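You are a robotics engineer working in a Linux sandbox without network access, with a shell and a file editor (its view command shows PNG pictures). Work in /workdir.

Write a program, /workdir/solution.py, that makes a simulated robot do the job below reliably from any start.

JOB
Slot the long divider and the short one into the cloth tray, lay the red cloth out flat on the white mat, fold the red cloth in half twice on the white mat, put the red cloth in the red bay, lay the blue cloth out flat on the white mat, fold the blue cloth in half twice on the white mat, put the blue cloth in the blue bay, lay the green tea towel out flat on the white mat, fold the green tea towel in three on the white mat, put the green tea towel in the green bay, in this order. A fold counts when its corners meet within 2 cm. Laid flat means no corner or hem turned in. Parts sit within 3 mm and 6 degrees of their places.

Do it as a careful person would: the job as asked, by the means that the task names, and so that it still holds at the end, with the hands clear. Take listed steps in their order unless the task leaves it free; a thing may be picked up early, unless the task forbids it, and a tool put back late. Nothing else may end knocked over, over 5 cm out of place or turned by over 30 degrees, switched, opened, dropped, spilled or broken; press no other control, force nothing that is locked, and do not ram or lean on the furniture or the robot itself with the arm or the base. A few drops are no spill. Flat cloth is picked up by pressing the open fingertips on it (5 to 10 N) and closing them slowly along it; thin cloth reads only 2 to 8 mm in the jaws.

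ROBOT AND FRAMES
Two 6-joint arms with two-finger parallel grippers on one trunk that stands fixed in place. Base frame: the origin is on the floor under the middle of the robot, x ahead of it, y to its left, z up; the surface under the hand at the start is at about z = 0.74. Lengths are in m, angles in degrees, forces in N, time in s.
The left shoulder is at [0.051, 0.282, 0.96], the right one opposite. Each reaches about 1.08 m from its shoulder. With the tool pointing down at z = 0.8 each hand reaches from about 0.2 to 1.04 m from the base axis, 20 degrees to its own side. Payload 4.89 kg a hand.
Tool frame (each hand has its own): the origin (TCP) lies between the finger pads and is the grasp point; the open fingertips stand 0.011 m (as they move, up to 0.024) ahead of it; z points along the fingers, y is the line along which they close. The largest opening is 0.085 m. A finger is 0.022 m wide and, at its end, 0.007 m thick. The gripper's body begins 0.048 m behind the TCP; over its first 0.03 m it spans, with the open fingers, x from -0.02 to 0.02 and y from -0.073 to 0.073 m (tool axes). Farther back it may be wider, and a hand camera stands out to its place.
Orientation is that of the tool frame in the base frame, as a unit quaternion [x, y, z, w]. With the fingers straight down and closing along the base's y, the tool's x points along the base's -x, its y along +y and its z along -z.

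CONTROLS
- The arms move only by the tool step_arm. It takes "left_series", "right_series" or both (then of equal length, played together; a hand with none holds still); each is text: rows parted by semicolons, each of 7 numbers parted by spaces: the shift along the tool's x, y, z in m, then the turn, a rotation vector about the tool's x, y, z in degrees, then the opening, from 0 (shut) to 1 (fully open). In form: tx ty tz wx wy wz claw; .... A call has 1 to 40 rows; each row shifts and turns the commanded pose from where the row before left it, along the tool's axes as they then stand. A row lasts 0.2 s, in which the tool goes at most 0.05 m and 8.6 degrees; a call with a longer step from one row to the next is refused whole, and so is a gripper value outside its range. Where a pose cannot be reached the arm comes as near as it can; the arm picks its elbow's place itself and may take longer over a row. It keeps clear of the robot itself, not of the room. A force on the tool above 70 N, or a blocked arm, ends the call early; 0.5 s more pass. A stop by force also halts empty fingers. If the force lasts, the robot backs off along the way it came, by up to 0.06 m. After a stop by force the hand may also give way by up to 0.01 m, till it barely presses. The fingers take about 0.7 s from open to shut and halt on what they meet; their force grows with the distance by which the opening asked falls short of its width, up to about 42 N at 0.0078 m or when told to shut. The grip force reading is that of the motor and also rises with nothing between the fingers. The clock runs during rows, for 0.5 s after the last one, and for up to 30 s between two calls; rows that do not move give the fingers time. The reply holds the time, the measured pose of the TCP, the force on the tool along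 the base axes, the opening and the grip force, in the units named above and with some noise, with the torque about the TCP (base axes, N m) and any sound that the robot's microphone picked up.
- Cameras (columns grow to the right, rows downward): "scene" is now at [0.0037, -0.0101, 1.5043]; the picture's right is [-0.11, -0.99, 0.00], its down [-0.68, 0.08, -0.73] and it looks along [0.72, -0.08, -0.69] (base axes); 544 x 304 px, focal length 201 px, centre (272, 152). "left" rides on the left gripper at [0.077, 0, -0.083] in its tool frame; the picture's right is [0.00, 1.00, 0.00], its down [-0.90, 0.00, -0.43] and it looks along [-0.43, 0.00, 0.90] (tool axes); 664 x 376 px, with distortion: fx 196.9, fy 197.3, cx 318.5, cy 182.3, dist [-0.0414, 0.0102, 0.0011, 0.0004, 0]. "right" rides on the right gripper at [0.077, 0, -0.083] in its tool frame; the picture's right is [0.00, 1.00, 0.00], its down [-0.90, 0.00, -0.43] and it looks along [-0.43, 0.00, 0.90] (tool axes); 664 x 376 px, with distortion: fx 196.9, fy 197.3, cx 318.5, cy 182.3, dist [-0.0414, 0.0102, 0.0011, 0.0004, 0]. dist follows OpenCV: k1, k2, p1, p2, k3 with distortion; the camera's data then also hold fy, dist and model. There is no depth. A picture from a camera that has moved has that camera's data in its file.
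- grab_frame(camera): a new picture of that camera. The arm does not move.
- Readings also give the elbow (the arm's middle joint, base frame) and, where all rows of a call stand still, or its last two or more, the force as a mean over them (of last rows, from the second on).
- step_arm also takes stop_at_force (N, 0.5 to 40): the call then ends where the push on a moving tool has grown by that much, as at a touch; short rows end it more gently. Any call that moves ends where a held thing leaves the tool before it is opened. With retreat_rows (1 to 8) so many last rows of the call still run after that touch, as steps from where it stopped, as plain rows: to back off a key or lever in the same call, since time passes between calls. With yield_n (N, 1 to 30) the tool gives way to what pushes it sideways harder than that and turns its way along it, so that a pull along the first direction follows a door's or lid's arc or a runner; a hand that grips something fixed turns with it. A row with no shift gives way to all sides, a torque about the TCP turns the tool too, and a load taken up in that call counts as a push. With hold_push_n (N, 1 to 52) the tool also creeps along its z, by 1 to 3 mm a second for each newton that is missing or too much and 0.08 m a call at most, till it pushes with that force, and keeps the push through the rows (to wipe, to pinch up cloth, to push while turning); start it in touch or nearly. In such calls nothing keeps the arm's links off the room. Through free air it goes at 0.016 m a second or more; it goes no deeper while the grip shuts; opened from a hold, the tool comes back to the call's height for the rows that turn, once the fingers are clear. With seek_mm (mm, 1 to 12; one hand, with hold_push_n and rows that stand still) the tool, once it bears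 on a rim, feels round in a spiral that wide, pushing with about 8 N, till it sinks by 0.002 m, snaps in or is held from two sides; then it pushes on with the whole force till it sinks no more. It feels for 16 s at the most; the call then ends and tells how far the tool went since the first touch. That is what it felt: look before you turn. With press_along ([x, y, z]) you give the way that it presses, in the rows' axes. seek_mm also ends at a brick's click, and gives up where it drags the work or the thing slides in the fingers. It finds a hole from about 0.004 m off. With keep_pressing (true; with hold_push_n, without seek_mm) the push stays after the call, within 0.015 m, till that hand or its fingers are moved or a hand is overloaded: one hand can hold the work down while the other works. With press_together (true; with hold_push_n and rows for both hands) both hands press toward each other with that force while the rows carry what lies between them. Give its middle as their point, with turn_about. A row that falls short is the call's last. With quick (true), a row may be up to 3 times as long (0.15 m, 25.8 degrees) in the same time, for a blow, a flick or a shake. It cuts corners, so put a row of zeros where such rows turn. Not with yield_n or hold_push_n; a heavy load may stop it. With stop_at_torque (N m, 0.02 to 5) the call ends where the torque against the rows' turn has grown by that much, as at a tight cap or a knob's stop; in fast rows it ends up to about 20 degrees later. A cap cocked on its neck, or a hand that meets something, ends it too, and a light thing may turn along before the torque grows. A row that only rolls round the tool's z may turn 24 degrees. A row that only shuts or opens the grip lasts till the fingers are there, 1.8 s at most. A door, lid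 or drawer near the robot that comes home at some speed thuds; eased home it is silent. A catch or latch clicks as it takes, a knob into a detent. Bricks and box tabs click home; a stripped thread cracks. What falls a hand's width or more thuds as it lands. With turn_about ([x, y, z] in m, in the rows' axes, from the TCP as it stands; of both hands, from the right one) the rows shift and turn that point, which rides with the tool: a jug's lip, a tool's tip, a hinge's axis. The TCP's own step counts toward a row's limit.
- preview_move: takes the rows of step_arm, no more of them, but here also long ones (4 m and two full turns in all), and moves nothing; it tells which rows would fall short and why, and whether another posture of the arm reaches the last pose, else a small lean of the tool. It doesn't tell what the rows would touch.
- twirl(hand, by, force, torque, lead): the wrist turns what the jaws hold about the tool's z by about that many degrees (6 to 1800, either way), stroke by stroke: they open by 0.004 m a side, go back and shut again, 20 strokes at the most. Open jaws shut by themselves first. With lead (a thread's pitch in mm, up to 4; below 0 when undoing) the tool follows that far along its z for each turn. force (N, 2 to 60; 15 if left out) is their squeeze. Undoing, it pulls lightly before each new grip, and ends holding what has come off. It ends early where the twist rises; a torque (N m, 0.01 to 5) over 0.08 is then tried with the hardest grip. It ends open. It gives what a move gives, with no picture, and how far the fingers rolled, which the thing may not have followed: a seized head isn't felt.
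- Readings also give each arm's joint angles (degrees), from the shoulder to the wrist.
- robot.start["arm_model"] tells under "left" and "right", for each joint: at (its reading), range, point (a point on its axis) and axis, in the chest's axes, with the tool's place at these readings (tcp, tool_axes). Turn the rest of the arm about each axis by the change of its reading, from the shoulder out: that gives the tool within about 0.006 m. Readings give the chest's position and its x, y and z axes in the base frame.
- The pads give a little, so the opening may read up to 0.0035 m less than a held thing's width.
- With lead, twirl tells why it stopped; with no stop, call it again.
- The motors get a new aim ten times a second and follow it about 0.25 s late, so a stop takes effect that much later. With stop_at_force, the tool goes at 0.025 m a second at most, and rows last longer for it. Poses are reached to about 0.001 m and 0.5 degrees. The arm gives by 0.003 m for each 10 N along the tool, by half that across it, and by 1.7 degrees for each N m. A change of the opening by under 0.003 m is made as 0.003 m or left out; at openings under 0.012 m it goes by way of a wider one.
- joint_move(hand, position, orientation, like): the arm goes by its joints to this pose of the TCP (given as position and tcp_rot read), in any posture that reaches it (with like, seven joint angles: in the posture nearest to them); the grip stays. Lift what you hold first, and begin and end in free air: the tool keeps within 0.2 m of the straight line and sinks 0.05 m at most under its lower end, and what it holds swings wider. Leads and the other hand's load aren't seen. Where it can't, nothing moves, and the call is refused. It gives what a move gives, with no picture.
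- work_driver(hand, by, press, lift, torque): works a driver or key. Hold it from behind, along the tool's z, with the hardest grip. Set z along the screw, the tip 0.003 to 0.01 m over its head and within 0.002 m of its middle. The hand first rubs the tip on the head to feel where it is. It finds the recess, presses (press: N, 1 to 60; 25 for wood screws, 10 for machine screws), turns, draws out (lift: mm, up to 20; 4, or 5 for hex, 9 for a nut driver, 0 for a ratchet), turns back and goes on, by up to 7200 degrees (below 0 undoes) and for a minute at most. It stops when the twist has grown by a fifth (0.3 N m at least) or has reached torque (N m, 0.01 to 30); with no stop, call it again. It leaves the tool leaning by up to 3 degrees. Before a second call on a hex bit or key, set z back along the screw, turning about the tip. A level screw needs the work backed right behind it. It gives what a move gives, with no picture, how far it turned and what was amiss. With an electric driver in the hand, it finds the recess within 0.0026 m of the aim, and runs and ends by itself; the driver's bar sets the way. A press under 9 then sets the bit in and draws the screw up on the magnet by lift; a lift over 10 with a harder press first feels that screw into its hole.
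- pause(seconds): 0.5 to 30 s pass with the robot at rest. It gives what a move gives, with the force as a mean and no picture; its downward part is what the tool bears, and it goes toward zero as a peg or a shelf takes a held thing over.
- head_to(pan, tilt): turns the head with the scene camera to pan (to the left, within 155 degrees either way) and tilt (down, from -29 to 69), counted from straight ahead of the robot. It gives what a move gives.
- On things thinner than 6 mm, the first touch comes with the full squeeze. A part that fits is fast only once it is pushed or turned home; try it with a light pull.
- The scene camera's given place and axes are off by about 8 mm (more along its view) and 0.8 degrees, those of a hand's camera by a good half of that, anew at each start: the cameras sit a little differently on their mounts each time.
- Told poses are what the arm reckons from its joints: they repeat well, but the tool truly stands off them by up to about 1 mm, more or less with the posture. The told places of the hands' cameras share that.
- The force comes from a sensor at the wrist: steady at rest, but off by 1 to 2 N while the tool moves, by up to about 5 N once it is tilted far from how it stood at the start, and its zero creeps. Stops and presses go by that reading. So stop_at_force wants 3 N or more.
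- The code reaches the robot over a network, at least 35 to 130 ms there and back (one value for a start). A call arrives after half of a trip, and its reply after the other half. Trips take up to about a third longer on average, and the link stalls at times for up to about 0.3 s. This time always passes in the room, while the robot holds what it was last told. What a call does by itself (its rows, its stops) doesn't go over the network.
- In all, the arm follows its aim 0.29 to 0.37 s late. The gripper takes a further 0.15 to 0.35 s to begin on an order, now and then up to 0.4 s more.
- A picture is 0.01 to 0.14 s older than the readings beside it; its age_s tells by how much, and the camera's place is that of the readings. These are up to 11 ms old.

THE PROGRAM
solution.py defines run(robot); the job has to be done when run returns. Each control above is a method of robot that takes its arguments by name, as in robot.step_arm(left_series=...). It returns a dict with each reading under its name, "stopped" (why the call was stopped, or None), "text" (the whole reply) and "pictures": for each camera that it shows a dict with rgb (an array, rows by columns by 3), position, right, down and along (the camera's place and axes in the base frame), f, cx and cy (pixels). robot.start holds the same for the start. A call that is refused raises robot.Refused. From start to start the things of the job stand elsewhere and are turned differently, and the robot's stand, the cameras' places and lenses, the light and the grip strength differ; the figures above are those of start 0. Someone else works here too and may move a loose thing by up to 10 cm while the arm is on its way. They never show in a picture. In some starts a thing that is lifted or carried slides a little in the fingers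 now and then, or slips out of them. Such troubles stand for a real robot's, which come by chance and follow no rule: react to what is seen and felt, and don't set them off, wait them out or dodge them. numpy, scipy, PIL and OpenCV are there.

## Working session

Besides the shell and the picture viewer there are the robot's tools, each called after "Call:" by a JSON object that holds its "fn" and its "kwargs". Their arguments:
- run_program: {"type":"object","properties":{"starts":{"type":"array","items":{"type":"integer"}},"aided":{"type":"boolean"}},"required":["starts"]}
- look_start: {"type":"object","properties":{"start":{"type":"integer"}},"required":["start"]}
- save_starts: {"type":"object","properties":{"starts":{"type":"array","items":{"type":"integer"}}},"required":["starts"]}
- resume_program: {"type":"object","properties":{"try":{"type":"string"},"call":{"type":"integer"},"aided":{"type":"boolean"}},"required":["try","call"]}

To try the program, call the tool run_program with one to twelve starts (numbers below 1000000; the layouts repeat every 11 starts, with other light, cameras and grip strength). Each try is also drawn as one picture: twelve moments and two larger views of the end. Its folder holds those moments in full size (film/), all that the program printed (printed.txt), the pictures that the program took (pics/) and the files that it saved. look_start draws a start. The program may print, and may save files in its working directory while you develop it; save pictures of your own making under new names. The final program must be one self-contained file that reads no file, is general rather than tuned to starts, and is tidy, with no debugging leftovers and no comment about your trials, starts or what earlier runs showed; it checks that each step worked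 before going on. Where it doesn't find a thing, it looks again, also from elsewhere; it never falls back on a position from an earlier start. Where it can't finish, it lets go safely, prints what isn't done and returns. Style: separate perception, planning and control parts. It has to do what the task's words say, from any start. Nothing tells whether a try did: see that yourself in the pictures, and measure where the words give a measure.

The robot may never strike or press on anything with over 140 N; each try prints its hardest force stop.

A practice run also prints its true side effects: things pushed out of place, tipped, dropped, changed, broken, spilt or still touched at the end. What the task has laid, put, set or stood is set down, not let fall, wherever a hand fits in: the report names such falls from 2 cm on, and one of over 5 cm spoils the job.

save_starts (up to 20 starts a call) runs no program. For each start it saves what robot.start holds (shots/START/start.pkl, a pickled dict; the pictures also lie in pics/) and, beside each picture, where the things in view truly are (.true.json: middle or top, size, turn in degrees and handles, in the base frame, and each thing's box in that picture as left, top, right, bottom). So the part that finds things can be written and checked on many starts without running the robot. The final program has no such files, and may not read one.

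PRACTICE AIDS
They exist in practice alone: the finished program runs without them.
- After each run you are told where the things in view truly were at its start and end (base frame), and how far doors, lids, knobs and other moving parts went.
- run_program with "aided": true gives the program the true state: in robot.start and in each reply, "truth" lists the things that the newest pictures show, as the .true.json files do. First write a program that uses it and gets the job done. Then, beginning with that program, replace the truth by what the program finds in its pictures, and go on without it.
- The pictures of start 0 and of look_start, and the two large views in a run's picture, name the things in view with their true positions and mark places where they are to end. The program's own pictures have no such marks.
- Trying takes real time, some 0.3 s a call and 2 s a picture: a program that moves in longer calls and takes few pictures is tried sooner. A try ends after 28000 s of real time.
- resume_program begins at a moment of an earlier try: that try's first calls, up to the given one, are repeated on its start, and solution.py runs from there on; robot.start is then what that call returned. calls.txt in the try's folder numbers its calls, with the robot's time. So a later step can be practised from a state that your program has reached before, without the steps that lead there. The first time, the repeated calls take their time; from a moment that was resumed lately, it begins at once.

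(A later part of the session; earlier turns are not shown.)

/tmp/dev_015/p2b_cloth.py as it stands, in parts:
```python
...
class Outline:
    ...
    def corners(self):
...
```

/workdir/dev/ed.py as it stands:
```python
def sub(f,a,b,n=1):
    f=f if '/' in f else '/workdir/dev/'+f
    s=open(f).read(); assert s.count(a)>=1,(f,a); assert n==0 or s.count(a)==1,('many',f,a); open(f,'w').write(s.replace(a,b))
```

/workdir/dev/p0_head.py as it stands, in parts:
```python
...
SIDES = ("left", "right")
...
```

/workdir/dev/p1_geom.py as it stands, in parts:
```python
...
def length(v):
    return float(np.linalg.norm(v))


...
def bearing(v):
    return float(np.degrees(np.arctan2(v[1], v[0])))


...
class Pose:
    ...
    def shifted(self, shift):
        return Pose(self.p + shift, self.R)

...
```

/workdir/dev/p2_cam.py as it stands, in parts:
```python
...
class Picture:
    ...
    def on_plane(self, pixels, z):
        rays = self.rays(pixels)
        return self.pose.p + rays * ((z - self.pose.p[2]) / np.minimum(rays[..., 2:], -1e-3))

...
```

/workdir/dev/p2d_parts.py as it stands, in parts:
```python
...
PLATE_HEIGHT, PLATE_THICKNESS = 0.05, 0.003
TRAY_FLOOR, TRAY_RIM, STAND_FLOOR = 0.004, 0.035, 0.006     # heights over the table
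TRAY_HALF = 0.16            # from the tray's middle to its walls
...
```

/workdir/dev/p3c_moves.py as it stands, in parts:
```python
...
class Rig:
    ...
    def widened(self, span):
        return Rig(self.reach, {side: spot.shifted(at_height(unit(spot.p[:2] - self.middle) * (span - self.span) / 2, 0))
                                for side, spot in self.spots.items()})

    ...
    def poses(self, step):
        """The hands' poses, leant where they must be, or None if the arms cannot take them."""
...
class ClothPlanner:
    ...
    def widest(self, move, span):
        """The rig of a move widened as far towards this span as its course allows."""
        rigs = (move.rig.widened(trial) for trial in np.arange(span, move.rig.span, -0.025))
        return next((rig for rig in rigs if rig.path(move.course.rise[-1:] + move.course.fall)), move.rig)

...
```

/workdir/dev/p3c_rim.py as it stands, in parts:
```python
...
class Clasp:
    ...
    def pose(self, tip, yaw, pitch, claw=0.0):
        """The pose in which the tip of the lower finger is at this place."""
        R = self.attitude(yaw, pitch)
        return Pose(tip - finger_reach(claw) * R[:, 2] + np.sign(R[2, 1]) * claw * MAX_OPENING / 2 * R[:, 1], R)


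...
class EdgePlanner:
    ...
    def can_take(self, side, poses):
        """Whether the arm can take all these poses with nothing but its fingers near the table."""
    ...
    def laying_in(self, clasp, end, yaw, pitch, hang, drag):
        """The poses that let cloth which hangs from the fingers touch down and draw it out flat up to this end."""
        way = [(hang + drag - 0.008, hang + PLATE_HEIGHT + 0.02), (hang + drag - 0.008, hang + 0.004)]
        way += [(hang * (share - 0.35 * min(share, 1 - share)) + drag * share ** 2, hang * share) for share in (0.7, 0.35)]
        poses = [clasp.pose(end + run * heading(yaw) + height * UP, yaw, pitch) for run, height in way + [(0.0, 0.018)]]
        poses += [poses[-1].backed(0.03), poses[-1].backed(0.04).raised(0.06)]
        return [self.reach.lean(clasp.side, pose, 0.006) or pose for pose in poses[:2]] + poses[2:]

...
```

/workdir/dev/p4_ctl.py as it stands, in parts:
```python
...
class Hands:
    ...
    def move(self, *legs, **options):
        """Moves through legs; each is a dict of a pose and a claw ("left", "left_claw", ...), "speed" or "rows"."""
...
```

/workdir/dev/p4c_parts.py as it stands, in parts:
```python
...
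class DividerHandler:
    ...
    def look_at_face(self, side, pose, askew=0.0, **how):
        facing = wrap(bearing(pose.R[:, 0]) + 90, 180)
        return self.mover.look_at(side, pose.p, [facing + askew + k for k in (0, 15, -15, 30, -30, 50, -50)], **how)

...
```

```bash
cd /workdir; sed -n 185,189p dev/p2b_cloth.py; echo; sed -n 126,131p dev/p3c_rim.py; sed -n 162,166p dev/p3c_rim.py; echo; sed -n 53,57p dev/p4c_parts.py; grep -n "on_plane" dev/*.py | head
```

```text
    """How far a cloth's near hem stands out over the table's edge where it does so least, as where it is rolled under."""
    x, y = outline.points.T
    return edge_x - max(x[abs(y - mark) < 0.007].min(initial=edge_x) for mark in np.interp(np.linspace(0.18, 0.82, 7), [0, 1], corners[:2, 1]))



        drifts = np.clip(np.c_[drifts[:, 0], np.full(2, drifts[:, 1].mean()), np.zeros(2)], -0.018, 0.018)
        for share in (1, 0.5):
            ending = [{side: poses[side].shifted(share * drift) for side, drift in zip(SIDES, drifts)} for poses in move.landing + move.slip]
            if all(self.can_take(side, [poses[side] for poses in ending[:-1]]) for side in SIDES) and min(map(self.reach.apart, ending)) > 0.02:
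                return replace(move, landing=ending[:2], slip=ending[2:])
        return move
            hang = length(run) - length(start - near)
            lying = bay @ Pose(np.zeros(3), turn(UP, draw))
            fall = self.laying_in(clasp, lying @ [length(run) / 2 - hang + 0.008, aside, 0], bearing(lying.R[:, 0]), pitch, hang, draws[draw])
            rise = [clasp.pose(at_height(start + ahead * run, TABLE_Z + up), yaw, tilt) for ahead, up, tilt in
                    ((0.08, 0.35 * hang, low + 15), (0.3, 0.9 * hang, 60), (0.45, hang + PLATE_HEIGHT + 0.025, 65))]

            if all(length((rough.p - place)[:2]) > 0.05 for place in tried):
                tried.append(rough.p)
                close = self.look_at_face(side, rough, 20, steepness=42) + self.look_at_face(side, rough, -20, steepness=80 if lying else 66)
                for pose, sure in close and find_divider(close, divider, rough.p, 0.12, lying):
                    if sure and 0.58 < pose.p[0] < 1.2 and abs(pose.p[1] - self.bench.mat[1]) < 0.52:
dev/fpics.py:13:            px=tuple(int(v) for v in g.to_pixels(p.on_plane(p.project(q),0.748))); cv2.circle(im,px,3,(0,255,255),-1); cv2.putText(im,f'{k}:{int(1000*(q[2]-0.742))}',(px[0]+3,px[1]-3+10*(k%2)),0,0.38,(0,0,0),1)
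dev/p2_cam.py:48:    def on_plane(self, pixels, z):
```

```bash
cd /workdir; cat > /tmp/e1.py <<'EOF'
exec(open('/workdir/dev/ed.py').read())
sub('dev/p2_cam.py','''    def on_plane(self, pixels, z):
        rays = self.rays(pixels)
        return self.pose.p + rays * ((z - self.pose.p[2]) / np.minimum(rays[..., 2:], -1e-3))

''','')
sub('dev/p2d_parts.py','TRAY_FLOOR, TRAY_RIM, STAND_FLOOR = 0.004, 0.035, 0.006     # heights over the table','TRAY_FLOOR, STAND_FLOOR = 0.004, 0.006      # heights over the table')
sub('dev/p3c_moves.py','(move.rig.widened(trial) for trial in np.arange','(move.rig.widened(wider) for wider in np.arange')
sub('dev/p2b_cloth.py','''    return edge_x - max(x[abs(y - mark) < 0.007].min(initial=edge_x) for mark in np.interp(np.linspace(0.18, 0.82, 7), [0, 1], corners[:2, 1]))
''','''    marks = np.interp(np.linspace(0.18, 0.82, 7), [0, 1], corners[:2, 1])
    return edge_x - max(x[abs(y - mark) < 0.007].min(initial=edge_x) for mark in marks)
''')
sub('dev/p3c_rim.py','''            ending = [{side: poses[side].shifted(share * drift) for side, drift in zip(SIDES, drifts)} for poses in move.landing + move.slip]
            if all(self.can_take(side, [poses[side] for poses in ending[:-1]]) for side in SIDES) and min(map(self.reach.apart, ending)) > 0.02:
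''','''            shifts = dict(zip(SIDES, share * drifts))
            ending = [{side: poses[side].shifted(shifts[side]) for side in SIDES} for poses in move.landing + move.slip]
            reached = all(self.can_take(side, [poses[side] for poses in ending[:-1]]) for side in SIDES)
            if reached and min(map(self.reach.apart, ending)) > 0.02:
''')
sub('dev/p3c_rim.py','''            fall = self.laying_in(clasp, lying @ [length(run) / 2 - hang + 0.008, aside, 0], bearing(lying.R[:, 0]), pitch, hang, draws[draw])
''','''            touchdown = lying @ [length(run) / 2 - hang + 0.008, aside, 0]
            fall = self.laying_in(clasp, touchdown, bearing(lying.R[:, 0]), pitch, hang, draws[draw])
''')
sub('dev/p4c_parts.py','''                close = self.look_at_face(side, rough, 20, steepness=42) + self.look_at_face(side, rough, -20, steepness=80 if lying else 66)
''','''                close = self.look_at_face(side, rough, 20, steepness=42)
                close += self.look_at_face(side, rough, -20, steepness=80 if lying else 66)
''')
EOF
cat dev/ed.py; python3 /tmp/e1.py; grep -n "def look_at_face" -A14 dev/p4c_parts.py; sed -n 120,172p dev/p3c_rim.py; dev/build.sh; python3 /tmp/lint.py
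```

```text
def sub(f,a,b,n=1):
    f=f if '/' in f else '/workdir/dev/'+f
    s=open(f).read(); assert s.count(a)>=1,(f,a); assert n==0 or s.count(a)==1,('many',f,a); open(f,'w').write(s.replace(a,b))
41:    def look_at_face(self, side, pose, askew=0.0, **how):
42-        facing = wrap(bearing(pose.R[:, 0]) + 90, 180)
43-        return self.mover.look_at(side, pose.p, [facing + askew + k for k in (0, 15, -15, 30, -30, 50, -50)], **how)
44-
45-    def search(self, divider, middle, lying):
46-        """The pose of a divider near a place, seen first from afar and then from close by, or None."""
47-        side = SIDES[bool(lying and middle[1] < self.bench.mat[1] + 0.05)]
48-        self.mover.rest(other_side(side))
49-        pictures = [p for yaw in (-25, 20) for p in self.mover.look_at(side, middle, [yaw, yaw - 20, yaw + 20], distance=0.4,
50-                                                                       steepness=65 if lying else 50)]
51-        tried = []
52-        for rough, _ in pictures and find_divider(pictures, divider, middle, 0.25, lying):
53-            if all(length((rough.p - place)[:2]) > 0.05 for place in tried):
54-                tried.append(rough.p)
55-                close = self.look_at_face(side, rough, 20, steepness=42)
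        middle = (corners[2] + corners[3]) / 2 - bare * unit(corners[2] + corners[3] - corners[0] - corners[1])
        moves = (self.taking_over(corners, middle, corners[2] - corners[3], self.ARC, 85, share * stroke) for share in (1, 0.5, 0))
        return next(filter(None, moves), None)

    def following(self, move, drifts):
        """A fold whose landing follows the far corners, left and right, by their drifts, as far as the arms can."""
        drifts = np.clip(np.c_[drifts[:, 0], np.full(2, drifts[:, 1].mean()), np.zeros(2)], -0.018, 0.018)
        for share in (1, 0.5):
            shifts = dict(zip(SIDES, share * drifts))
            ending = [{side: poses[side].shifted(shifts[side]) for side in SIDES} for poses in move.landing + move.slip]
            reached = all(self.can_take(side, [poses[side] for poses in ending[:-1]]) for side in SIDES)
            if reached and min(map(self.reach.apart, ending)) > 0.02:
                return replace(move, landing=ending[:2], slip=ending[2:])
        return move

    def turning_over(self, corners, centre):
        """The EdgeMove that lifts a cloth by its near hem and draws it, upside down, up over the table's edge; or None."""
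        ahead, depth = heading(self.bench.yaw)[:2], side_lengths(corners)[[1, 3]].mean()
        clear_of_stand = 0.04 * (centre[1] > self.bench.mat[1] + 0.06)
        middle = centre + max(0.115, depth + self.bench.edge_x + 0.01 - centre[0] - clear_of_stand) * ahead
        return self.taking_over(corners, middle, -left_of(ahead), self.LOOP, 55, STROKE)

    def laying_in(self, clasp, end, yaw, pitch, hang, drag):
        """The poses that let cloth which hangs from the fingers touch down and draw it out flat up to this end."""
        way = [(hang + drag - 0.008, hang + PLATE_HEIGHT + 0.02), (hang + drag - 0.008, hang + 0.004)]
        way += [(hang * (share - 0.35 * min(share, 1 - share)) + drag * share ** 2, hang * share) for share in (0.7, 0.35)]
        poses = [clasp.pose(end + run * heading(yaw) + height * UP, yaw, pitch) for run, height in way + [(0.0, 0.018)]]
        poses += [poses[-1].backed(0.03), poses[-1].backed(0.04).raised(0.06)]
        return [self.reach.lean(clasp.side, pose, 0.006) or pose for pose in poses[:2]] + poses[2:]

    def into_bay(self, corners, aside, bay, draws):
        """The EdgeMove that takes a cloth, held this far left of its middle, to a bay, or None.

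        draws gives, for each bearing in which it may come to run from the fingers, how far it is dragged there.
        """
        near_left, near_right, far_right, far_left = corners
        middle, run = (near_left + near_right) / 2, (far_left + far_right - near_left - near_right) / 2
        near, yaw, options = middle + aside * left_of(unit(run)), bearing(run), []
        for splay, camera in itertools.product(range(-45, 46, 15), (-90, 90)):
            clasp = Clasp("right", splay, camera)
            if scoop := self.scooping(clasp, near, yaw):
                options += [(((scoop[0] - 10) / 25) ** 2 + (splay / 45) ** 2 + ((pitch - 60) / 25) ** 2 + rank, clasp, scoop, draw, pitch)
                            for pitch in (60, 70, 80, 90) for rank, draw in enumerate(draws)]
        for _, clasp, (low, start, poses), draw, pitch in sorted(options, key=lambda option: option[0]):
            hang = length(run) - length(start - near)
            lying = bay @ Pose(np.zeros(3), turn(UP, draw))
            touchdown = lying @ [length(run) / 2 - hang + 0.008, aside, 0]
            fall = self.laying_in(clasp, touchdown, bearing(lying.R[:, 0]), pitch, hang, draws[draw])
            rise = [clasp.pose(at_height(start + ahead * run, TABLE_Z + up), yaw, tilt) for ahead, up, tilt in
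                    ((0.08, 0.35 * hang, low + 15), (0.3, 0.9 * hang, 60), (0.45, hang + PLATE_HEIGHT + 0.025, 65))]
            if self.can_take("right", rise + fall):
                idle = {"left": self.reach.rest_pose("left")}
                way = self.reach.way(dict(idle, right=rise[-1]), {"right": fall[0]}, 0.02)
2910 solution.py
long lines 0 140
```

```bash
cd /workdir; tar czf bak/dev_054.tgz dev solution.py; grep -n "def look_at\b" -A16 dev/p4b_mover.py; grep -c "open(\|imwrite\|truth" solution.py
```

```text
22:    def look_at(self, side, target, bearings, **how):
23-        """A list with a picture of the target from this hand, or an empty one if it has no place to look from."""
24-        pose = self.reach.viewpoint(side, target, bearings, self.hands.pose(other_side(side)), **how)
25-        if pose is None:
26-            return []
27-        self.go({side: pose}, settle=True, **{side + "_claw": 1.0})
28-        return [self.hands.look(side)]
29-
30-    def touch(self, spots, claw, slack=0.0):
31-        """Brings the fingertips down on their spots, whose height may be off by slack; returns how hard each hand then presses."""
32-        hands, still = self.hands, np.zeros(3)
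33-        above = {s: self.reach.lean(s, pose.backed(0.05).raised(0.04), 0.004) or pose.backed(0.05) for s, pose in spots.items()}
34-        if len(spots) == 1:
35-            self.rest(other_side(*spots))
36-        hands.move(*self.legs(above, **claws(spots, claw)), {s: p.backed(0.05) for s, p in spots.items()},
37-                   dict({s: p.raised(0.012 + slack) for s, p in spots.items()}, speed=0.12), dict(rows=4))
38-        zero = {s: hands.force(s)[2] for s in spots}
0
```

Call:
{"fn": "run_program", "kwargs": {"starts": [210,211,212,213,214,215,216,217,218,219,220], "aided": false}}

```text
start 210: the program ran to its end; ended at 415 s after 191 calls; force stops 0; side effects: none; picture: runs/054_start210/film.png
truly, at the start (base frame, m): long divider middle [1.021, 0.113, 0.771], turned -82.0 degrees; short divider middle [0.978, 0.106, 0.771], turned -82.0 degrees; red cloth middle [0.719, 0.118, 0.759], its own corners [[0.671, 0.212, 0.747], [0.681, 0.101, 0.744], [0.679, 0.032, 0.743], [0.71, 0.114, 0.79]], 24% lying open; white mat top [0.74, -0.13, 0.742], turned -90.0 degrees; red bay top [0.692, -0.42, 0.744], turned -90.0 degrees; blue cloth middle [0.812, 0.142, 0.76], its own corners [[0.848, 0.126, 0.741], [0.782, 0.069, 0.741], [0.808, 0.177, 0.77], [0.82, 0.241, 0.741]], 23% lying open; blue bay top [0.692, -0.58, 0.744], turned -90.0 degrees; green tea towel middle [0.673, 0.311, 0.755], its own corners [[0.715, 0.423, 0.741], [0.723, 0.301, 0.741], [0.711, 0.246, 0.741], [0.576, 0.334, 0.741]], 32% lying open; green bay top [0.851, -0.5, 0.744], turned -90.0 degrees
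truly, at the end (base frame, m): long divider middle [0.774, -0.5, 0.769], turned -90.0 degrees; short divider middle [0.693, -0.5, 0.769], turned 0.0 degrees; red cloth middle [0.691, 0.154, 0.749], its own corners [[0.68, 0.32, 0.781], [0.708, 0.101, 0.764], [0.639, -0.002, 0.746], [0.719, 0.114, 0.741]], 49% lying open; white mat top [0.74, -0.13, 0.742], turned -90.0 degrees; red bay top [0.693, -0.42, 0.744], turned -90.0 degrees; blue cloth middle [0.645, 0.314, 0.754], its own corners [[0.641, 0.228, 0.757], [0.598, 0.307, 0.741], [0.671, 0.32, 0.776], [0.682, 0.276, 0.79]], 20% lying open; blue bay top [0.693, -0.58, 0.744], turned -90.0 degrees; green tea towel middle [0.693, 0.344, 0.764], its own corners [[0.658, 0.212, 0.743], [0.769, 0.372, 0.759], [0.683, 0.358, 0.754], [0.725, 0.407, 0.773]], 21% lying open; green bay top [0.852, -0.5, 0.744], turned -90.0 degrees; cloth tray middle [0.77, -0.5, 0.757], turned -90.0 degrees; red tape gun middle [0.764, 0.504, 0.769], turned 10.0 degrees
truly, parts that move: brown carton right wall turns from 90 (shut) to 0 (open) degrees: 2 at the start, 2 to 2 on the way, 2 at the end; brown carton back wall turns from 90 (shut) to 0 (open) degrees: 178 at the start, 178 to 178 on the way, 178 at the end; brown carton back top flap turns from 90 (shut) to 0 (open) degrees: 0 at the start, 0 to 0 on the way, 0 at the end; brown carton back bottom flap turns from 90 (shut) to 0 (open) degrees: 0 at the start, 0 to 0 on the way, 0 at the end; brown carton right bottom flap turns from 90 (shut) to 0 (open) degrees: -0 at the start, -0 to -0 on the way, -0 at the end; brown carton right top flap turns from 90 (shut) to 0 (open) degrees: -0 at the start, -0 to -0 on the way, -0 at the end
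Stopped because the red cloth is caught in another cloth and does not come free. Not done: lay out, fold and stow the red cloth; lay out, fold and stow the blue cloth; lay out, fold and stow the green tea towel.

start 211: the program ran to its end; ended at 1457 s after 662 calls; force stops 0; side effects: none; picture: runs/054_start211/film.png
truly, at the start (base frame, m): long divider middle [1.031, 0.042, 0.771], turned -63.0 degrees; short divider middle [0.992, 0.022, 0.771], turned -63.0 degrees; red cloth middle [0.696, 0.089, 0.758], its own corners [[0.679, 0.156, 0.741], [0.662, 0.058, 0.741], [0.71, -0.012, 0.743], [0.782, 0.037, 0.743]], 29% lying open; white mat top [0.74, -0.18, 0.742], turned -90.0 degrees; red bay top [0.692, -0.47, 0.744], turned -90.0 degrees; blue cloth middle [0.811, 0.104, 0.759], its own corners [[0.837, 0.093, 0.741], [0.747, 0.033, 0.741], [0.911, 0.165, 0.741], [0.812, 0.191, 0.741]], 33% lying open; blue bay top [0.692, -0.63, 0.744], turned -90.0 degrees; green tea towel middle [0.708, 0.274, 0.757], its own corners [[0.766, 0.348, 0.751], [0.744, 0.271, 0.741], [0.687, 0.19, 0.745], [0.659, 0.314, 0.741]], 21% lying open; green bay top [0.851, -0.55, 0.744], turned -90.0 degrees; cloth tray middle [0.77, -0.55, 0.757], turned -90.0 degrees; red tape gun middle [0.764, 0.454, 0.769], turned 10.0 degrees; divider stand middle [1.011, 0.032, 0.751], turned -63.0 degrees
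truly, at the end (base frame, m): long divider middle [0.772, -0.549, 0.769], turned -90.0 degrees; short divider middle [0.691, -0.549, 0.769], turned 0.0 degrees; red cloth middle [0.697, -0.462, 0.75], its own corners [[0.639, -0.406, 0.749], [0.635, -0.408, 0.753], [0.633, -0.409, 0.752], [0.639, -0.412, 0.749]], 25% lying open; white mat top [0.74, -0.18, 0.742], turned -90.0 degrees; red bay top [0.691, -0.47, 0.744], turned -90.0 degrees; blue cloth middle [0.693, -0.621, 0.748], its own corners [[0.634, -0.562, 0.747], [0.633, -0.566, 0.754], [0.635, -0.564, 0.759], [0.634, -0.562, 0.745]], 27% lying open; blue bay top [0.691, -0.63, 0.744], turned -90.0 degrees; green tea towel middle [0.85, -0.544, 0.749], its own corners [[0.9, -0.425, 0.758], [0.874, -0.663, 0.76], [0.81, -0.675, 0.755], [0.793, -0.431, 0.757]], 35% lying open; green bay top [0.85, -0.55, 0.744], turned -90.0 degrees; red tape gun middle [0.764, 0.454, 0.769], turned 10.0 degrees; brown carton right bottom flap middle [0.648, 0.65, 0.746], turned to -0.0 degrees (shut 90.0, open 0.0); cloth tray middle [0.769, -0.55, 0.757], turned -90.0 degrees; brown carton back bottom flap middle [0.644, 0.68, 0.753], turned to 0.0 degrees (shut 90.0, open 0.0)
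truly, parts that move: brown carton right bottom flap turns from 90 (shut) to 0 (open) degrees: -0 at the start, -0 to -0 on the way, -0 at the end; brown carton back bottom flap turns from 90 (shut) to 0 (open) degrees: 0 at the start, 0 to 0 on the way, 0 at the end; brown carton right wall turns from 90 (shut) to 0 (open) degrees: 2 at the start, 2 to 2 on the way, 2 at the end; brown carton back wall turns from 90 (shut) to 0 (open) degrees: 178 at the start, 178 to 178 on the way, 178 at the end; brown carton right top flap turns from 90 (shut) to 0 (open) degrees: -0 at the start, -0 to -0 on the way, -0 at the end; brown carton back top flap turns from 90 (shut) to 0 (open) degrees: 0 at the start, 0 to 0 on the way, 0 at the end

start 212: the program ran to its end; ended at 1835 s after 848 calls; force stops 0; side effects: none; picture: runs/054_start212/film.png
truly, at the start (base frame, m): long divider middle [1.009, 0.194, 0.771], turned -65.0 degrees; short divider middle [0.969, 0.175, 0.771], turned -65.0 degrees; red cloth middle [0.712, 0.169, 0.758], its own corners [[0.68, 0.255, 0.741], [0.686, 0.144, 0.749], [0.688, 0.086, 0.743], [0.794, 0.113, 0.741]], 29% lying open; white mat top [0.74, -0.08, 0.742], turned -90.0 degrees; red bay top [0.692, -0.37, 0.744], turned -90.0 degrees; blue cloth middle [0.818, 0.21, 0.755], its own corners [[0.849, 0.194, 0.741], [0.799, 0.12, 0.764], [0.832, 0.149, 0.747], [0.861, 0.31, 0.741]], 31% lying open; blue bay top [0.692, -0.53, 0.744], turned -90.0 degrees; green tea towel middle [0.708, 0.374, 0.757], its own corners [[0.766, 0.448, 0.751], [0.744, 0.371, 0.741], [0.687, 0.29, 0.745], [0.659, 0.414, 0.741]], 21% lying open; green bay top [0.851, -0.45, 0.744], turned -90.0 degrees; red tape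 gun middle [0.764, 0.554, 0.769], turned 10.0 degrees
truly, at the end (base frame, m): long divider middle [0.773, -0.449, 0.769], turned 90.0 degrees; short divider middle [0.692, -0.45, 0.769], turned 0.0 degrees; red cloth middle [0.694, -0.367, 0.749], its own corners [[0.639, -0.316, 0.747], [0.64, -0.323, 0.756], [0.642, -0.313, 0.769], [0.637, -0.307, 0.745]], 26% lying open; white mat top [0.74, -0.08, 0.742], turned -90.0 degrees; red bay top [0.692, -0.37, 0.744], turned -90.0 degrees; blue cloth middle [0.692, -0.526, 0.748], its own corners [[0.629, -0.473, 0.749], [0.632, -0.471, 0.745], [0.633, -0.472, 0.757], [0.639, -0.482, 0.749]], 26% lying open; blue bay top [0.692, -0.53, 0.744], turned -90.0 degrees; green tea towel middle [0.849, -0.45, 0.748], its own corners [[0.792, -0.331, 0.749], [0.801, -0.576, 0.748], [0.893, -0.575, 0.745], [0.903, -0.331, 0.748]], 35% lying open; green bay top [0.851, -0.45, 0.744], turned -90.0 degrees; cloth tray middle [0.769, -0.45, 0.757], turned -90.0 degrees; red tape gun middle [0.764, 0.554, 0.769], turned 10.0 degrees
truly, parts that move: brown carton right wall turns from 90 (shut) to 0 (open) degrees: 2 at the start, 2 to 2 on the way, 2 at the end; brown carton right bottom flap turns from 90 (shut) to 0 (open) degrees: -0 at the start, -0 to -0 on the way, -0 at the end; brown carton back wall turns from 90 (shut) to 0 (open) degrees: 178 at the start, 178 to 178 on the way, 178 at the end; brown carton right top flap turns from 90 (shut) to 0 (open) degrees: -0 at the start, -0 to -0 on the way, -0 at the end; brown carton back bottom flap turns from 90 (shut) to 0 (open) degrees: 0 at the start, 0 to 0 on the way, 0 at the end; brown carton back top flap turns from 90 (shut) to 0 (open) degrees: 0 at the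 start, 0 to 0 on the way, 0 at the end

start 213: the program ran to its end; ended at 1360 s after 594 calls; force stops 0; side effects: none; picture: runs/054_start213/film.png
truly, at the start (base frame, m): long divider middle [0.964, 0.29, 0.765], turned -94.0 degrees; short divider middle [1.058, 0.19, 0.771], turned -108.0 degrees; red cloth middle [0.724, 0.211, 0.756], its own corners [[0.654, 0.31, 0.741], [0.669, 0.197, 0.744], [0.707, 0.13, 0.743], [0.776, 0.168, 0.741]], 29% lying open; white mat top [0.74, -0.03, 0.742], turned -90.0 degrees; red bay top [0.692, -0.32, 0.744], turned -90.0 degrees; blue cloth middle [0.834, 0.261, 0.757], its own corners [[0.847, 0.238, 0.741], [0.8, 0.185, 0.749], [0.885, 0.293, 0.766], [0.883, 0.297, 0.741]], 18% lying open; blue bay top [0.692, -0.48, 0.744], turned -90.0 degrees; green tea towel middle [0.668, 0.404, 0.755], its own corners [[0.723, 0.518, 0.741], [0.706, 0.408, 0.741], [0.713, 0.331, 0.745], [0.593, 0.381, 0.741]], 30% lying open; green bay top [0.851, -0.4, 0.744], turned -90.0 degrees; cloth tray middle [0.77, -0.4, 0.757], turned -90.0 degrees
truly, at the end (base frame, m): long divider middle [0.773, -0.401, 0.769], turned 90.0 degrees; short divider middle [0.691, -0.4, 0.769], turned 0.0 degrees; red cloth middle [0.691, -0.317, 0.748], its own corners [[0.639, -0.256, 0.754], [0.645, -0.273, 0.749], [0.628, -0.264, 0.749], [0.628, -0.267, 0.745]], 28% lying open; white mat top [0.74, -0.03, 0.742], turned -90.0 degrees; red bay top [0.692, -0.32, 0.744], turned -90.0 degrees; blue cloth middle [0.692, -0.476, 0.749], its own corners [[0.63, -0.42, 0.758], [0.634, -0.426, 0.755], [0.633, -0.419, 0.749], [0.633, -0.419, 0.751]], 25% lying open; blue bay top [0.692, -0.48, 0.744], turned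 -90.0 degrees; green tea towel middle [0.854, -0.4, 0.749], its own corners [[0.892, -0.52, 0.768], [0.9, -0.279, 0.753], [0.793, -0.285, 0.751], [0.82, -0.527, 0.758]], 36% lying open; green bay top [0.851, -0.4, 0.744], turned -90.0 degrees; cloth tray middle [0.769, -0.4, 0.757], turned -90.0 degrees
truly, parts that move: brown carton right bottom flap turns from 90 (shut) to 0 (open) degrees: -0 at the start, -0 to -0 on the way, -0 at the end; brown carton right wall turns from 90 (shut) to 0 (open) degrees: 2 at the start, 2 to 2 on the way, 2 at the end; brown carton back bottom flap turns from 90 (shut) to 0 (open) degrees: 0 at the start, 0 to 0 on the way, 0 at the end; brown carton back wall turns from 90 (shut) to 0 (open) degrees: 178 at the start, 178 to 178 on the way, 178 at the end; brown carton right top flap turns from 90 (shut) to 0 (open) degrees: -0 at the start, -0 to -0 on the way, -0 at the end; brown carton back top flap turns from 90 (shut) to 0 (open) degrees: 0 at the start, 0 to 0 on the way, 0 at the end

start 214: the program ran to its end; ended at 2169 s after 914 calls; force stops 0; side effects: none; picture: runs/054_start214/film.png
truly, at the start (base frame, m): long divider middle [0.984, 0.158, 0.771], turned -92.0 degrees; short divider middle [0.94, 0.16, 0.771], turned -92.0 degrees; red cloth middle [0.719, 0.172, 0.759], its own corners [[0.639, 0.229, 0.741], [0.685, 0.151, 0.741], [0.685, 0.099, 0.743], [0.734, 0.131, 0.786]], 20% lying open; white mat top [0.74, -0.08, 0.742], turned -90.0 degrees; red bay top [0.692, -0.37, 0.744], turned -90.0 degrees; blue cloth middle [0.825, 0.197, 0.759], its own corners [[0.859, 0.17, 0.741], [0.796, 0.126, 0.741], [0.876, 0.153, 0.771], [0.856, 0.305, 0.741]], 31% lying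 open; blue bay top [0.692, -0.53, 0.744], turned -90.0 degrees; green tea towel middle [0.745, 0.355, 0.757], its own corners [[0.807, 0.461, 0.741], [0.788, 0.353, 0.741], [0.783, 0.287, 0.743], [0.66, 0.357, 0.741]], 28% lying open; green bay top [0.851, -0.45, 0.744], turned -90.0 degrees; cloth tray middle [0.77, -0.45, 0.757], turned -90.0 degrees
truly, at the end (base frame, m): long divider middle [0.774, -0.45, 0.769], turned 90.0 degrees; short divider middle [0.692, -0.45, 0.769], turned 180.0 degrees; red cloth middle [0.698, -0.363, 0.749], its own corners [[0.642, -0.309, 0.761], [0.635, -0.317, 0.754], [0.637, -0.308, 0.756], [0.637, -0.311, 0.753]], 26% lying open; white mat top [0.74, -0.08, 0.742], turned -90.0 degrees; red bay top [0.693, -0.37, 0.744], turned -90.0 degrees; blue cloth middle [0.692, -0.524, 0.748], its own corners [[0.632, -0.467, 0.745], [0.631, -0.468, 0.748], [0.633, -0.467, 0.754], [0.643, -0.47, 0.761]], 25% lying open; blue bay top [0.693, -0.53, 0.744], turned -90.0 degrees; green tea towel middle [0.858, -0.451, 0.751], its own corners [[0.88, -0.337, 0.769], [0.896, -0.575, 0.775], [0.82, -0.578, 0.755], [0.809, -0.337, 0.763]], 34% lying open; green bay top [0.852, -0.45, 0.744], turned -90.0 degrees; cloth tray middle [0.77, -0.45, 0.757], turned -90.0 degrees; red tape gun middle [0.764, 0.554, 0.769], turned 10.0 degrees
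truly, parts that move: brown carton right top flap turns from 90 (shut) to 0 (open) degrees: -0 at the start, -0 to -0 on the way, -0 at the end; brown carton right wall turns from 90 (shut) to 0 (open) degrees: 2 at the start, 2 to 2 on the way, 2 at the end; brown carton back top flap turns from 90 (shut) to 0 (open) degrees: 0 at the start, 0 to 0 on the way, 0 at the end; brown carton right bottom flap turns from 90 (shut) to 0 (open) degrees: -0 at the start, -0 to -0 on the way, -0 at the end; brown carton back wall turns from 90 (shut) to 0 (open) degrees: 178 at the start, 178 to 178 on the way, 178 at the end

start 215: the program ran to its end; ended at 522 s after 233 calls; force stops 1, the hardest at 70 N; side effects: blue cloth on the floor; picture: runs/054_start215/film.png
truly, at the start (base frame, m): long divider middle [1.056, -0.154, 0.765], turned 84.0 degrees; short divider middle [0.937, 0.006, 0.771], turned -97.0 degrees; red cloth middle [0.71, -0.022, 0.757], its own corners [[0.688, 0.043, 0.741], [0.663, -0.018, 0.741], [0.669, -0.131, 0.743], [0.793, -0.049, 0.747]], 33% lying open; white mat top [0.74, -0.28, 0.742], turned -90.0 degrees; red bay top [0.692, -0.57, 0.744], turned -90.0 degrees; blue cloth middle [0.834, 0.011, 0.757], its own corners [[0.847, -0.012, 0.741], [0.799, -0.065, 0.75], [0.886, 0.043, 0.766], [0.883, 0.047, 0.741]], 18% lying open; blue bay top [0.692, -0.73, 0.744], turned -90.0 degrees; green tea towel middle [0.674, 0.149, 0.757], its own corners [[0.725, 0.248, 0.741], [0.712, 0.147, 0.741], [0.717, 0.071, 0.746], [0.559, 0.171, 0.739]], 30% lying open; green bay top [0.851, -0.65, 0.744], turned -90.0 degrees; cloth tray middle [0.77, -0.65, 0.757], turned -90.0 degrees
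truly, at the end (base frame, m): long divider middle [0.774, -0.65, 0.769], turned 90.0 degrees; short divider middle [0.693, -0.65, 0.769], turned 0.0 degrees; red cloth middle [0.701, 0.057, 0.747], its own corners [[0.695, 0.225, 0.741], [0.708, 0.047, 0.741], [0.663, -0.117, 0.743], [0.805, 0.054, 0.741]], 46% lying open; white mat top [0.74, -0.28, 0.742], turned -90.0 degrees; red bay top [0.693, -0.57, 0.744], turned -90.0 degrees; blue cloth middle [0.563, 0.107, 0.009], its own corners [[0.684, 0.174, 0.005], [0.63, 0.008, 0.001], [0.44, 0.068, 0.001], [0.481, 0.205, 0.011]], 54% lying open; blue bay top [0.693, -0.73, 0.744], turned -90.0 degrees; green tea towel middle [0.7, 0.29, 0.786], its own corners [[0.684, 0.305, 0.741], [0.681, 0.228, 0.741], [0.706, 0.239, 0.752], [0.72, 0.285, 0.776]], 15% lying open; green bay top [0.852, -0.65, 0.744], turned -90.0 degrees; brown carton right bottom flap middle [0.648, 0.55, 0.746], turned to -0.0 degrees (shut 90.0, open 0.0); brown carton back bottom flap middle [0.644, 0.58, 0.753], turned to 0.0 degrees (shut 90.0, open 0.0); red tape gun middle [0.764, 0.354, 0.769], turned 10.0 degrees; brown carton right wall middle [0.73, 0.55, 0.746], turned to 2.0 degrees (shut 90.0, open 0.0); brown carton back wall middle [0.73, 0.58, 0.753], turned to 178.0 degrees (shut 90.0, open 0.0)
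truly, parts that move: brown carton right bottom flap turns from 90 (shut) to 0 (open) degrees: -0 at the start, -0 to -0 on the way, -0 at the end; brown carton back bottom flap turns from 90 (shut) to 0 (open) degrees: 0 at the start, 0 to 0 on the way, 0 at the end; brown carton right wall turns from 90 (shut) to 0 (open) degrees: 2 at the start, 2 to 2 on the way, 2 at the end; brown carton back wall turns from 90 (shut) to 0 (open) degrees: 178 at the start, 178 to 178 on the way, 178 at the end; brown carton right top flap turns from 90 (shut) to 0 (open) degrees: -0 at the start, -0 to -0 on the way, -0 at the end
Stopped because the red cloth is caught in another cloth and does not come free. Not done: lay out, fold and stow the red cloth; lay out, fold and stow the blue cloth; lay out, fold and stow the green tea towel.

start 216: the program ran to its end; ended at 1479 s after 645 calls; force stops 0; side effects: none; picture: runs/054_start216/film.png
truly, at the start (base frame, m): long divider middle [1.073, 0.195, 0.765], turned 78.0 degrees; short divider middle [0.93, 0.202, 0.771], turned -92.0 degrees; red cloth middle [0.732, 0.199, 0.759], its own corners [[0.698, 0.301, 0.741], [0.682, 0.187, 0.745], [0.708, 0.09, 0.743], [0.753, 0.208, 0.795]], 26% lying open; white mat top [0.74, -0.08, 0.742], turned -90.0 degrees; red bay top [0.692, -0.37, 0.744], turned -90.0 degrees; blue cloth middle [0.834, 0.211, 0.757], its own corners [[0.847, 0.188, 0.741], [0.799, 0.135, 0.75], [0.885, 0.243, 0.766], [0.883, 0.247, 0.741]], 18% lying open; blue bay top [0.692, -0.53, 0.744], turned -90.0 degrees; green tea towel middle [0.708, 0.374, 0.757], its own corners [[0.766, 0.448, 0.751], [0.744, 0.371, 0.741], [0.686, 0.29, 0.748], [0.659, 0.414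, 0.741]], 21% lying open; green bay top [0.851, -0.45, 0.744], turned -90.0 degrees; cloth tray middle [0.77, -0.45, 0.757], turned -90.0 degrees; red tape gun middle [0.764, 0.554, 0.769], turned 10.0 degrees
truly, at the end (base frame, m): long divider middle [0.775, -0.45, 0.769], turned -90.0 degrees; short divider middle [0.693, -0.449, 0.769], turned 0.0 degrees; red cloth middle [0.693, -0.366, 0.748], its own corners [[0.633, -0.305, 0.748], [0.632, -0.314, 0.745], [0.643, -0.306, 0.754], [0.631, -0.313, 0.755]], 27% lying open; white mat top [0.74, -0.08, 0.742], turned -90.0 degrees; red bay top [0.693, -0.37, 0.744], turned -90.0 degrees; blue cloth middle [0.696, -0.525, 0.751], its own corners [[0.635, -0.474, 0.748], [0.637, -0.471, 0.747], [0.638, -0.462, 0.749], [0.64, -0.47, 0.752]], 26% lying open; blue bay top [0.693, -0.53, 0.744], turned -90.0 degrees; green tea towel middle [0.859, -0.449, 0.748], its own corners [[0.905, -0.323, 0.753], [0.912, -0.566, 0.756], [0.808, -0.579, 0.757], [0.792, -0.335, 0.753]], 35% lying open; green bay top [0.852, -0.45, 0.744], turned -90.0 degrees; cloth tray middle [0.771, -0.45, 0.757], turned -90.0 degrees; red tape gun middle [0.764, 0.554, 0.769], turned 10.0 degrees
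truly, parts that move: brown carton right wall turns from 90 (shut) to 0 (open) degrees: 2 at the start, 2 to 2 on the way, 2 at the end; brown carton right bottom flap turns from 90 (shut) to 0 (open) degrees: -0 at the start, -0 to -0 on the way, -0 at the end; brown carton back wall turns from 90 (shut) to 0 (open) degrees: 178 at the start, 178 to 178 on the way, 178 at the end; brown carton right top flap turns from 90 (shut) to 0 (open) degrees: -0 at the start, -0 to -0 on the way, -0 at the end; brown carton back bottom flap turns from 90 (shut) to 0 (open) degrees: 0 at the start, 0 to 0 on the way, 0 at the end; brown carton back top flap turns from 90 (shut) to 0 (open) degrees: 0 at the start, 0 to 0 on the way, 0 at the end

start 217: the program ran to its end; ended at 1457 s after 644 calls; force stops 0; side effects: none; picture: runs/054_start217/film.png
truly, at the start (base frame, m): long divider middle [1.109, 0.263, 0.765], turned -86.0 degrees; short divider middle [0.933, 0.28, 0.771], turned -90.0 degrees; red cloth middle [0.724, 0.215, 0.757], its own corners [[0.718, 0.293, 0.741], [0.666, 0.246, 0.746], [0.695, 0.102, 0.743], [0.747, 0.192, 0.786]], 32% lying open; white mat top [0.74, -0.03, 0.742], turned -90.0 degrees; red bay top [0.692, -0.32, 0.744], turned -90.0 degrees; blue cloth middle [0.834, 0.261, 0.757], its own corners [[0.847, 0.238, 0.741], [0.799, 0.185, 0.75], [0.886, 0.293, 0.766], [0.883, 0.297, 0.741]], 18% lying open; blue bay top [0.692, -0.48, 0.744], turned -90.0 degrees; green tea towel middle [0.651, 0.398, 0.754], its own corners [[0.726, 0.495, 0.741], [0.696, 0.396, 0.741], [0.686, 0.339, 0.741], [0.591, 0.402, 0.741]], 31% lying open; green bay top [0.851, -0.4, 0.744], turned -90.0 degrees; cloth tray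 middle [0.77, -0.4, 0.757], turned -90.0 degrees; red tape gun middle [0.764, 0.604, 0.769], turned 10.0 degrees
truly, at the end (base frame, m): long divider middle [0.774, -0.399, 0.769], turned 90.0 degrees; short divider middle [0.692, -0.399, 0.769], turned -180.0 degrees; red cloth middle [0.693, -0.316, 0.749], its own corners [[0.636, -0.257, 0.745], [0.636, -0.259, 0.753], [0.629, -0.261, 0.75], [0.638, -0.258, 0.747]], 26% lying open; white mat top [0.74, -0.03, 0.742], turned -90.0 degrees; red bay top [0.693, -0.319, 0.744], turned -90.0 degrees; blue cloth middle [0.692, -0.473, 0.749], its own corners [[0.629, -0.423, 0.745], [0.633, -0.418, 0.752], [0.632, -0.416, 0.757], [0.633, -0.417, 0.745]], 27% lying open; blue bay top [0.693, -0.479, 0.744], turned -90.0 degrees; green tea towel middle [0.853, -0.403, 0.748], its own corners [[0.808, -0.529, 0.757], [0.796, -0.286, 0.755], [0.903, -0.281, 0.755], [0.888, -0.518, 0.759]], 36% lying open; green bay top [0.852, -0.399, 0.744], turned -90.0 degrees; cloth tray middle [0.77, -0.399, 0.757], turned -90.0 degrees
truly, parts that move: brown carton right bottom flap turns from 90 (shut) to 0 (open) degrees: -0 at the start, -0 to -0 on the way, -0 at the end; brown carton right wall turns from 90 (shut) to 0 (open) degrees: 2 at the start, 2 to 2 on the way, 2 at the end; brown carton back bottom flap turns from 90 (shut) to 0 (open) degrees: 0 at the start, 0 to 0 on the way, 0 at the end; brown carton back wall turns from 90 (shut) to 0 (open) degrees: 178 at the start, 178 to 178 on the way, 178 at the end; brown carton right top flap turns from 90 (shut) to 0 (open) degrees: -0 at the start, -0 to -0 on the way, -0 at the end

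start 218: the program ran to its end; ended at 3684 s after 1551 calls; force stops 0; side effects: none; picture: runs/054_start218/film.png
truly, at the start (base frame, m): long divider middle [0.978, -0.108, 0.771], turned -81.0 degrees; short divider middle [0.935, -0.114, 0.771], turned -81.0 degrees; red cloth middle [0.714, -0.136, 0.758], its own corners [[0.706, -0.046, 0.741], [0.668, -0.136, 0.743], [0.642, -0.228, 0.745], [0.762, -0.203, 0.755]], 32% lying open; white mat top [0.74, -0.38, 0.742], turned -90.0 degrees; red bay top [0.692, -0.67, 0.744], turned -90.0 degrees; blue cloth middle [0.808, -0.114, 0.756], its own corners [[0.84, -0.118, 0.742], [0.772, -0.189, 0.741], [0.868, -0.154, 0.746], [0.822, 0.001, 0.741]], 29% lying open; blue bay top [0.692, -0.83, 0.744], turned -90.0 degrees; green tea towel middle [0.708, 0.074, 0.757], its own corners [[0.766, 0.148, 0.751], [0.744, 0.071, 0.741], [0.687, -0.01, 0.745], [0.659, 0.114, 0.741]], 21% lying open; green bay top [0.851, -0.75, 0.744], turned -90.0 degrees; cloth tray middle [0.77, -0.75, 0.757], turned -90.0 degrees; red tape gun middle [0.764, 0.254, 0.769], turned 10.0 degrees
truly, at the end (base frame, m): long divider middle [0.771, -0.749, 0.769], turned -90.0 degrees; short divider middle [0.691, -0.749, 0.769], turned -180.0 degrees; red cloth middle [0.69, -0.665, 0.749], its own corners [[0.63, -0.614, 0.752], [0.628, -0.615, 0.749], [0.63, -0.604, 0.751], [0.634, -0.603, 0.751]], 27% lying open; white mat top [0.74, -0.38, 0.742], turned -90.0 degrees; red bay top [0.69, -0.669, 0.744], turned -90.0 degrees; blue cloth middle [0.689, -0.825, 0.752], its own corners [[0.635, -0.77, 0.767], [0.629, -0.773, 0.761], [0.626, -0.768, 0.751], [0.628, -0.784, 0.745]], 25% lying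 open; blue bay top [0.69, -0.829, 0.744], turned -90.0 degrees; green tea towel middle [0.853, -0.744, 0.749], its own corners [[0.81, -0.87, 0.757], [0.793, -0.637, 0.768], [0.891, -0.624, 0.747], [0.897, -0.856, 0.757]], 34% lying open; green bay top [0.849, -0.749, 0.744], turned -90.0 degrees; brown carton right bottom flap middle [0.648, 0.45, 0.746], turned to -0.0 degrees (shut 90.0, open 0.0); brown carton back bottom flap middle [0.644, 0.48, 0.753], turned to 0.0 degrees (shut 90.0, open 0.0); brown carton right wall middle [0.73, 0.45, 0.746], turned to 2.0 degrees (shut 90.0, open 0.0); brown carton back wall middle [0.73, 0.48, 0.753], turned to 178.0 degrees (shut 90.0, open 0.0); red tape gun middle [0.764, 0.254, 0.769], turned 10.0 degrees; brown carton front bottom flap middle [0.644, 0.62, 0.744], turned to 0.0 degrees (shut 90.0, open 0.0); brown carton left bottom flap middle [0.648, 0.65, 0.75], turned to 0.0 degrees (shut 90.0, open 0.0)
truly, parts that move: brown carton right bottom flap turns from 90 (shut) to 0 (open) degrees: -0 at the start, -0 to -0 on the way, -0 at the end; brown carton back bottom flap turns from 90 (shut) to 0 (open) degrees: 0 at the start, 0 to 0 on the way, 0 at the end; brown carton right wall turns from 90 (shut) to 0 (open) degrees: 2 at the start, 2 to 2 on the way, 2 at the end; brown carton back wall turns from 90 (shut) to 0 (open) degrees: 178 at the start, 178 to 178 on the way, 178 at the end; brown carton front bottom flap turns from 90 (shut) to 0 (open) degrees: 0 at the start, 0 to 0 on the way, 0 at the end; brown carton left bottom flap turns from 90 (shut) to 0 (open) degrees: 0 at the start, 0 to 0 on the way, 0 at the end; brown carton back top flap turns from 90 (shut) to 0 (open) degrees: 0 at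 the start, 0 to 0 on the way, 0 at the end; brown carton right top flap turns from 90 (shut) to 0 (open) degrees: -0 at the start, -0 to -0 on the way, -0 at the end

start 219: the program ran to its end; ended at 1173 s after 501 calls; force stops 0; side effects: none; picture: runs/054_start219/film.png
truly, at the start (base frame, m): long divider middle [1.098, 0.28, 0.765], turned -104.0 degrees; short divider middle [0.93, 0.21, 0.771], turned -93.0 degrees; red cloth middle [0.737, 0.203, 0.758], its own corners [[0.707, 0.264, 0.741], [0.702, 0.155, 0.751], [0.731, 0.088, 0.743], [0.716, 0.186, 0.781]], 25% lying open; white mat top [0.74, -0.08, 0.742], turned -90.0 degrees; red bay top [0.692, -0.37, 0.744], turned -90.0 degrees; blue cloth middle [0.834, 0.211, 0.757], its own corners [[0.847, 0.188, 0.741], [0.799, 0.135, 0.75], [0.886, 0.243, 0.766], [0.883, 0.247, 0.741]], 18% lying open; blue bay top [0.692, -0.53, 0.744], turned -90.0 degrees; green tea towel middle [0.708, 0.374, 0.757], its own corners [[0.766, 0.448, 0.751], [0.744, 0.371, 0.741], [0.687, 0.29, 0.745], [0.659, 0.414, 0.741]], 21% lying open; green bay top [0.851, -0.45, 0.744], turned -90.0 degrees; red tape gun middle [0.764, 0.554, 0.769], turned 10.0 degrees; divider stand middle [0.952, 0.209, 0.751], turned -93.0 degrees
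truly, at the end (base frame, m): long divider middle [0.774, -0.45, 0.769], turned -90.0 degrees; short divider middle [0.693, -0.45, 0.769], turned 0.0 degrees; red cloth middle [0.692, -0.364, 0.748], its own corners [[0.635, -0.306, 0.755], [0.631, -0.31, 0.751], [0.63, -0.306, 0.75], [0.63, -0.309, 0.748]], 27% lying open; white mat top [0.74, -0.08, 0.742], turned -90.0 degrees; red bay top [0.693, -0.37, 0.744], turned -90.0 degrees; blue cloth middle [0.695, -0.524, 0.749], its own corners [[0.633, -0.473, 0.755], [0.638, -0.472, 0.764], [0.636, -0.464, 0.745], [0.637, -0.468, 0.747]], 26% lying open; blue bay top [0.693, -0.53, 0.744], turned -90.0 degrees; green tea towel middle [0.855, -0.45, 0.748], its own corners [[0.904, -0.331, 0.751], [0.9, -0.561, 0.755], [0.798, -0.574, 0.759], [0.796, -0.332, 0.753]], 34% lying open; green bay top [0.852, -0.45, 0.744], turned -90.0 degrees; cloth tray middle [0.77, -0.45, 0.757], turned -90.0 degrees; red tape gun middle [0.764, 0.554, 0.769], turned 10.0 degrees
truly, parts that move: brown carton right wall turns from 90 (shut) to 0 (open) degrees: 2 at the start, 2 to 2 on the way, 2 at the end; brown carton right bottom flap turns from 90 (shut) to 0 (open) degrees: -0 at the start, -0 to -0 on the way, -0 at the end; brown carton right top flap turns from 90 (shut) to 0 (open) degrees: -0 at the start, -0 to -0 on the way, -0 at the end; brown carton back wall turns from 90 (shut) to 0 (open) degrees: 178 at the start, 178 to 178 on the way, 178 at the end; brown carton back bottom flap turns from 90 (shut) to 0 (open) degrees: 0 at the start, 0 to 0 on the way, 0 at the end; brown carton back top flap turns from 90 (shut) to 0 (open) degrees: 0 at the start, 0 to 0 on the way, 0 at the end

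start 220: the program ran to its end; ended at 1786 s after 810 calls; force stops 0; side effects: none; picture: runs/054_start220/film.png
truly, at the start (base frame, m): long divider middle [1.071, 0.129, 0.765], turned 50.0 degrees; short divider middle [0.936, 0.209, 0.771], turned -85.0 degrees; red cloth middle [0.74, 0.204, 0.755], its own corners [[0.727, 0.285, 0.741], [0.707, 0.188, 0.753], [0.7, 0.096, 0.743], [0.718, 0.15, 0.743]], 27% lying open; white mat top [0.74, -0.08, 0.742], turned -90.0 degrees; red bay top [0.692, -0.37, 0.744], turned -90.0 degrees; blue cloth middle [0.834, 0.211, 0.757], its own corners [[0.847, 0.188, 0.741], [0.799, 0.135, 0.75], [0.886, 0.243, 0.766], [0.883, 0.247, 0.741]], 18% lying open; blue bay top [0.692, -0.53, 0.744], turned -90.0 degrees; green tea towel middle [0.708, 0.374, 0.757], its own corners [[0.766, 0.448, 0.751], [0.744, 0.371, 0.741], [0.687, 0.29, 0.745], [0.659, 0.414, 0.741]], 21% lying open; green bay top [0.851, -0.45, 0.744], turned -90.0 degrees; cloth tray middle [0.77, -0.45, 0.757], turned -90.0 degrees
truly, at the end (base frame, m): long divider middle [0.774, -0.451, 0.769], turned -90.0 degrees; short divider middle [0.692, -0.451, 0.769], turned -180.0 degrees; red cloth middle [0.691, -0.369, 0.748], its own corners [[0.627, -0.32, 0.745], [0.629, -0.313, 0.745], [0.626, -0.315, 0.749], [0.638, -0.315, 0.753]], 27% lying open; white mat top [0.74, -0.08, 0.742], turned -90.0 degrees; red bay top [0.692, -0.371, 0.744], turned -90.0 degrees; blue cloth middle [0.694, -0.525, 0.748], its own corners [[0.635, -0.467, 0.747], [0.637, -0.465, 0.746], [0.638, -0.465, 0.745], [0.637, -0.468, 0.751]], 26% lying open; blue bay top [0.693, -0.531, 0.744], turned -90.0 degrees; green tea towel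 middle [0.858, -0.45, 0.749], its own corners [[0.902, -0.577, 0.758], [0.894, -0.338, 0.762], [0.798, -0.331, 0.758], [0.813, -0.574, 0.759]], 34% lying open; green bay top [0.851, -0.45, 0.744], turned -90.0 degrees; cloth tray middle [0.77, -0.451, 0.757], turned -90.0 degrees; red tape gun middle [0.764, 0.554, 0.769], turned 10.0 degrees
truly, parts that move: brown carton right wall turns from 90 (shut) to 0 (open) degrees: 2 at the start, 2 to 2 on the way, 2 at the end; brown carton right bottom flap turns from 90 (shut) to 0 (open) degrees: -0 at the start, -0 to -0 on the way, -0 at the end; brown carton back wall turns from 90 (shut) to 0 (open) degrees: 178 at the start, 178 to 178 on the way, 178 at the end; brown carton right top flap turns from 90 (shut) to 0 (open) degrees: -0 at the start, -0 to -0 on the way, -0 at the end; brown carton back bottom flap turns from 90 (shut) to 0 (open) degrees: 0 at the start, 0 to 0 on the way, 0 at the end; brown carton back top flap turns from 90 (shut) to 0 (open) degrees: 0 at the start, 0 to 0 on the way, 0 at the end
```

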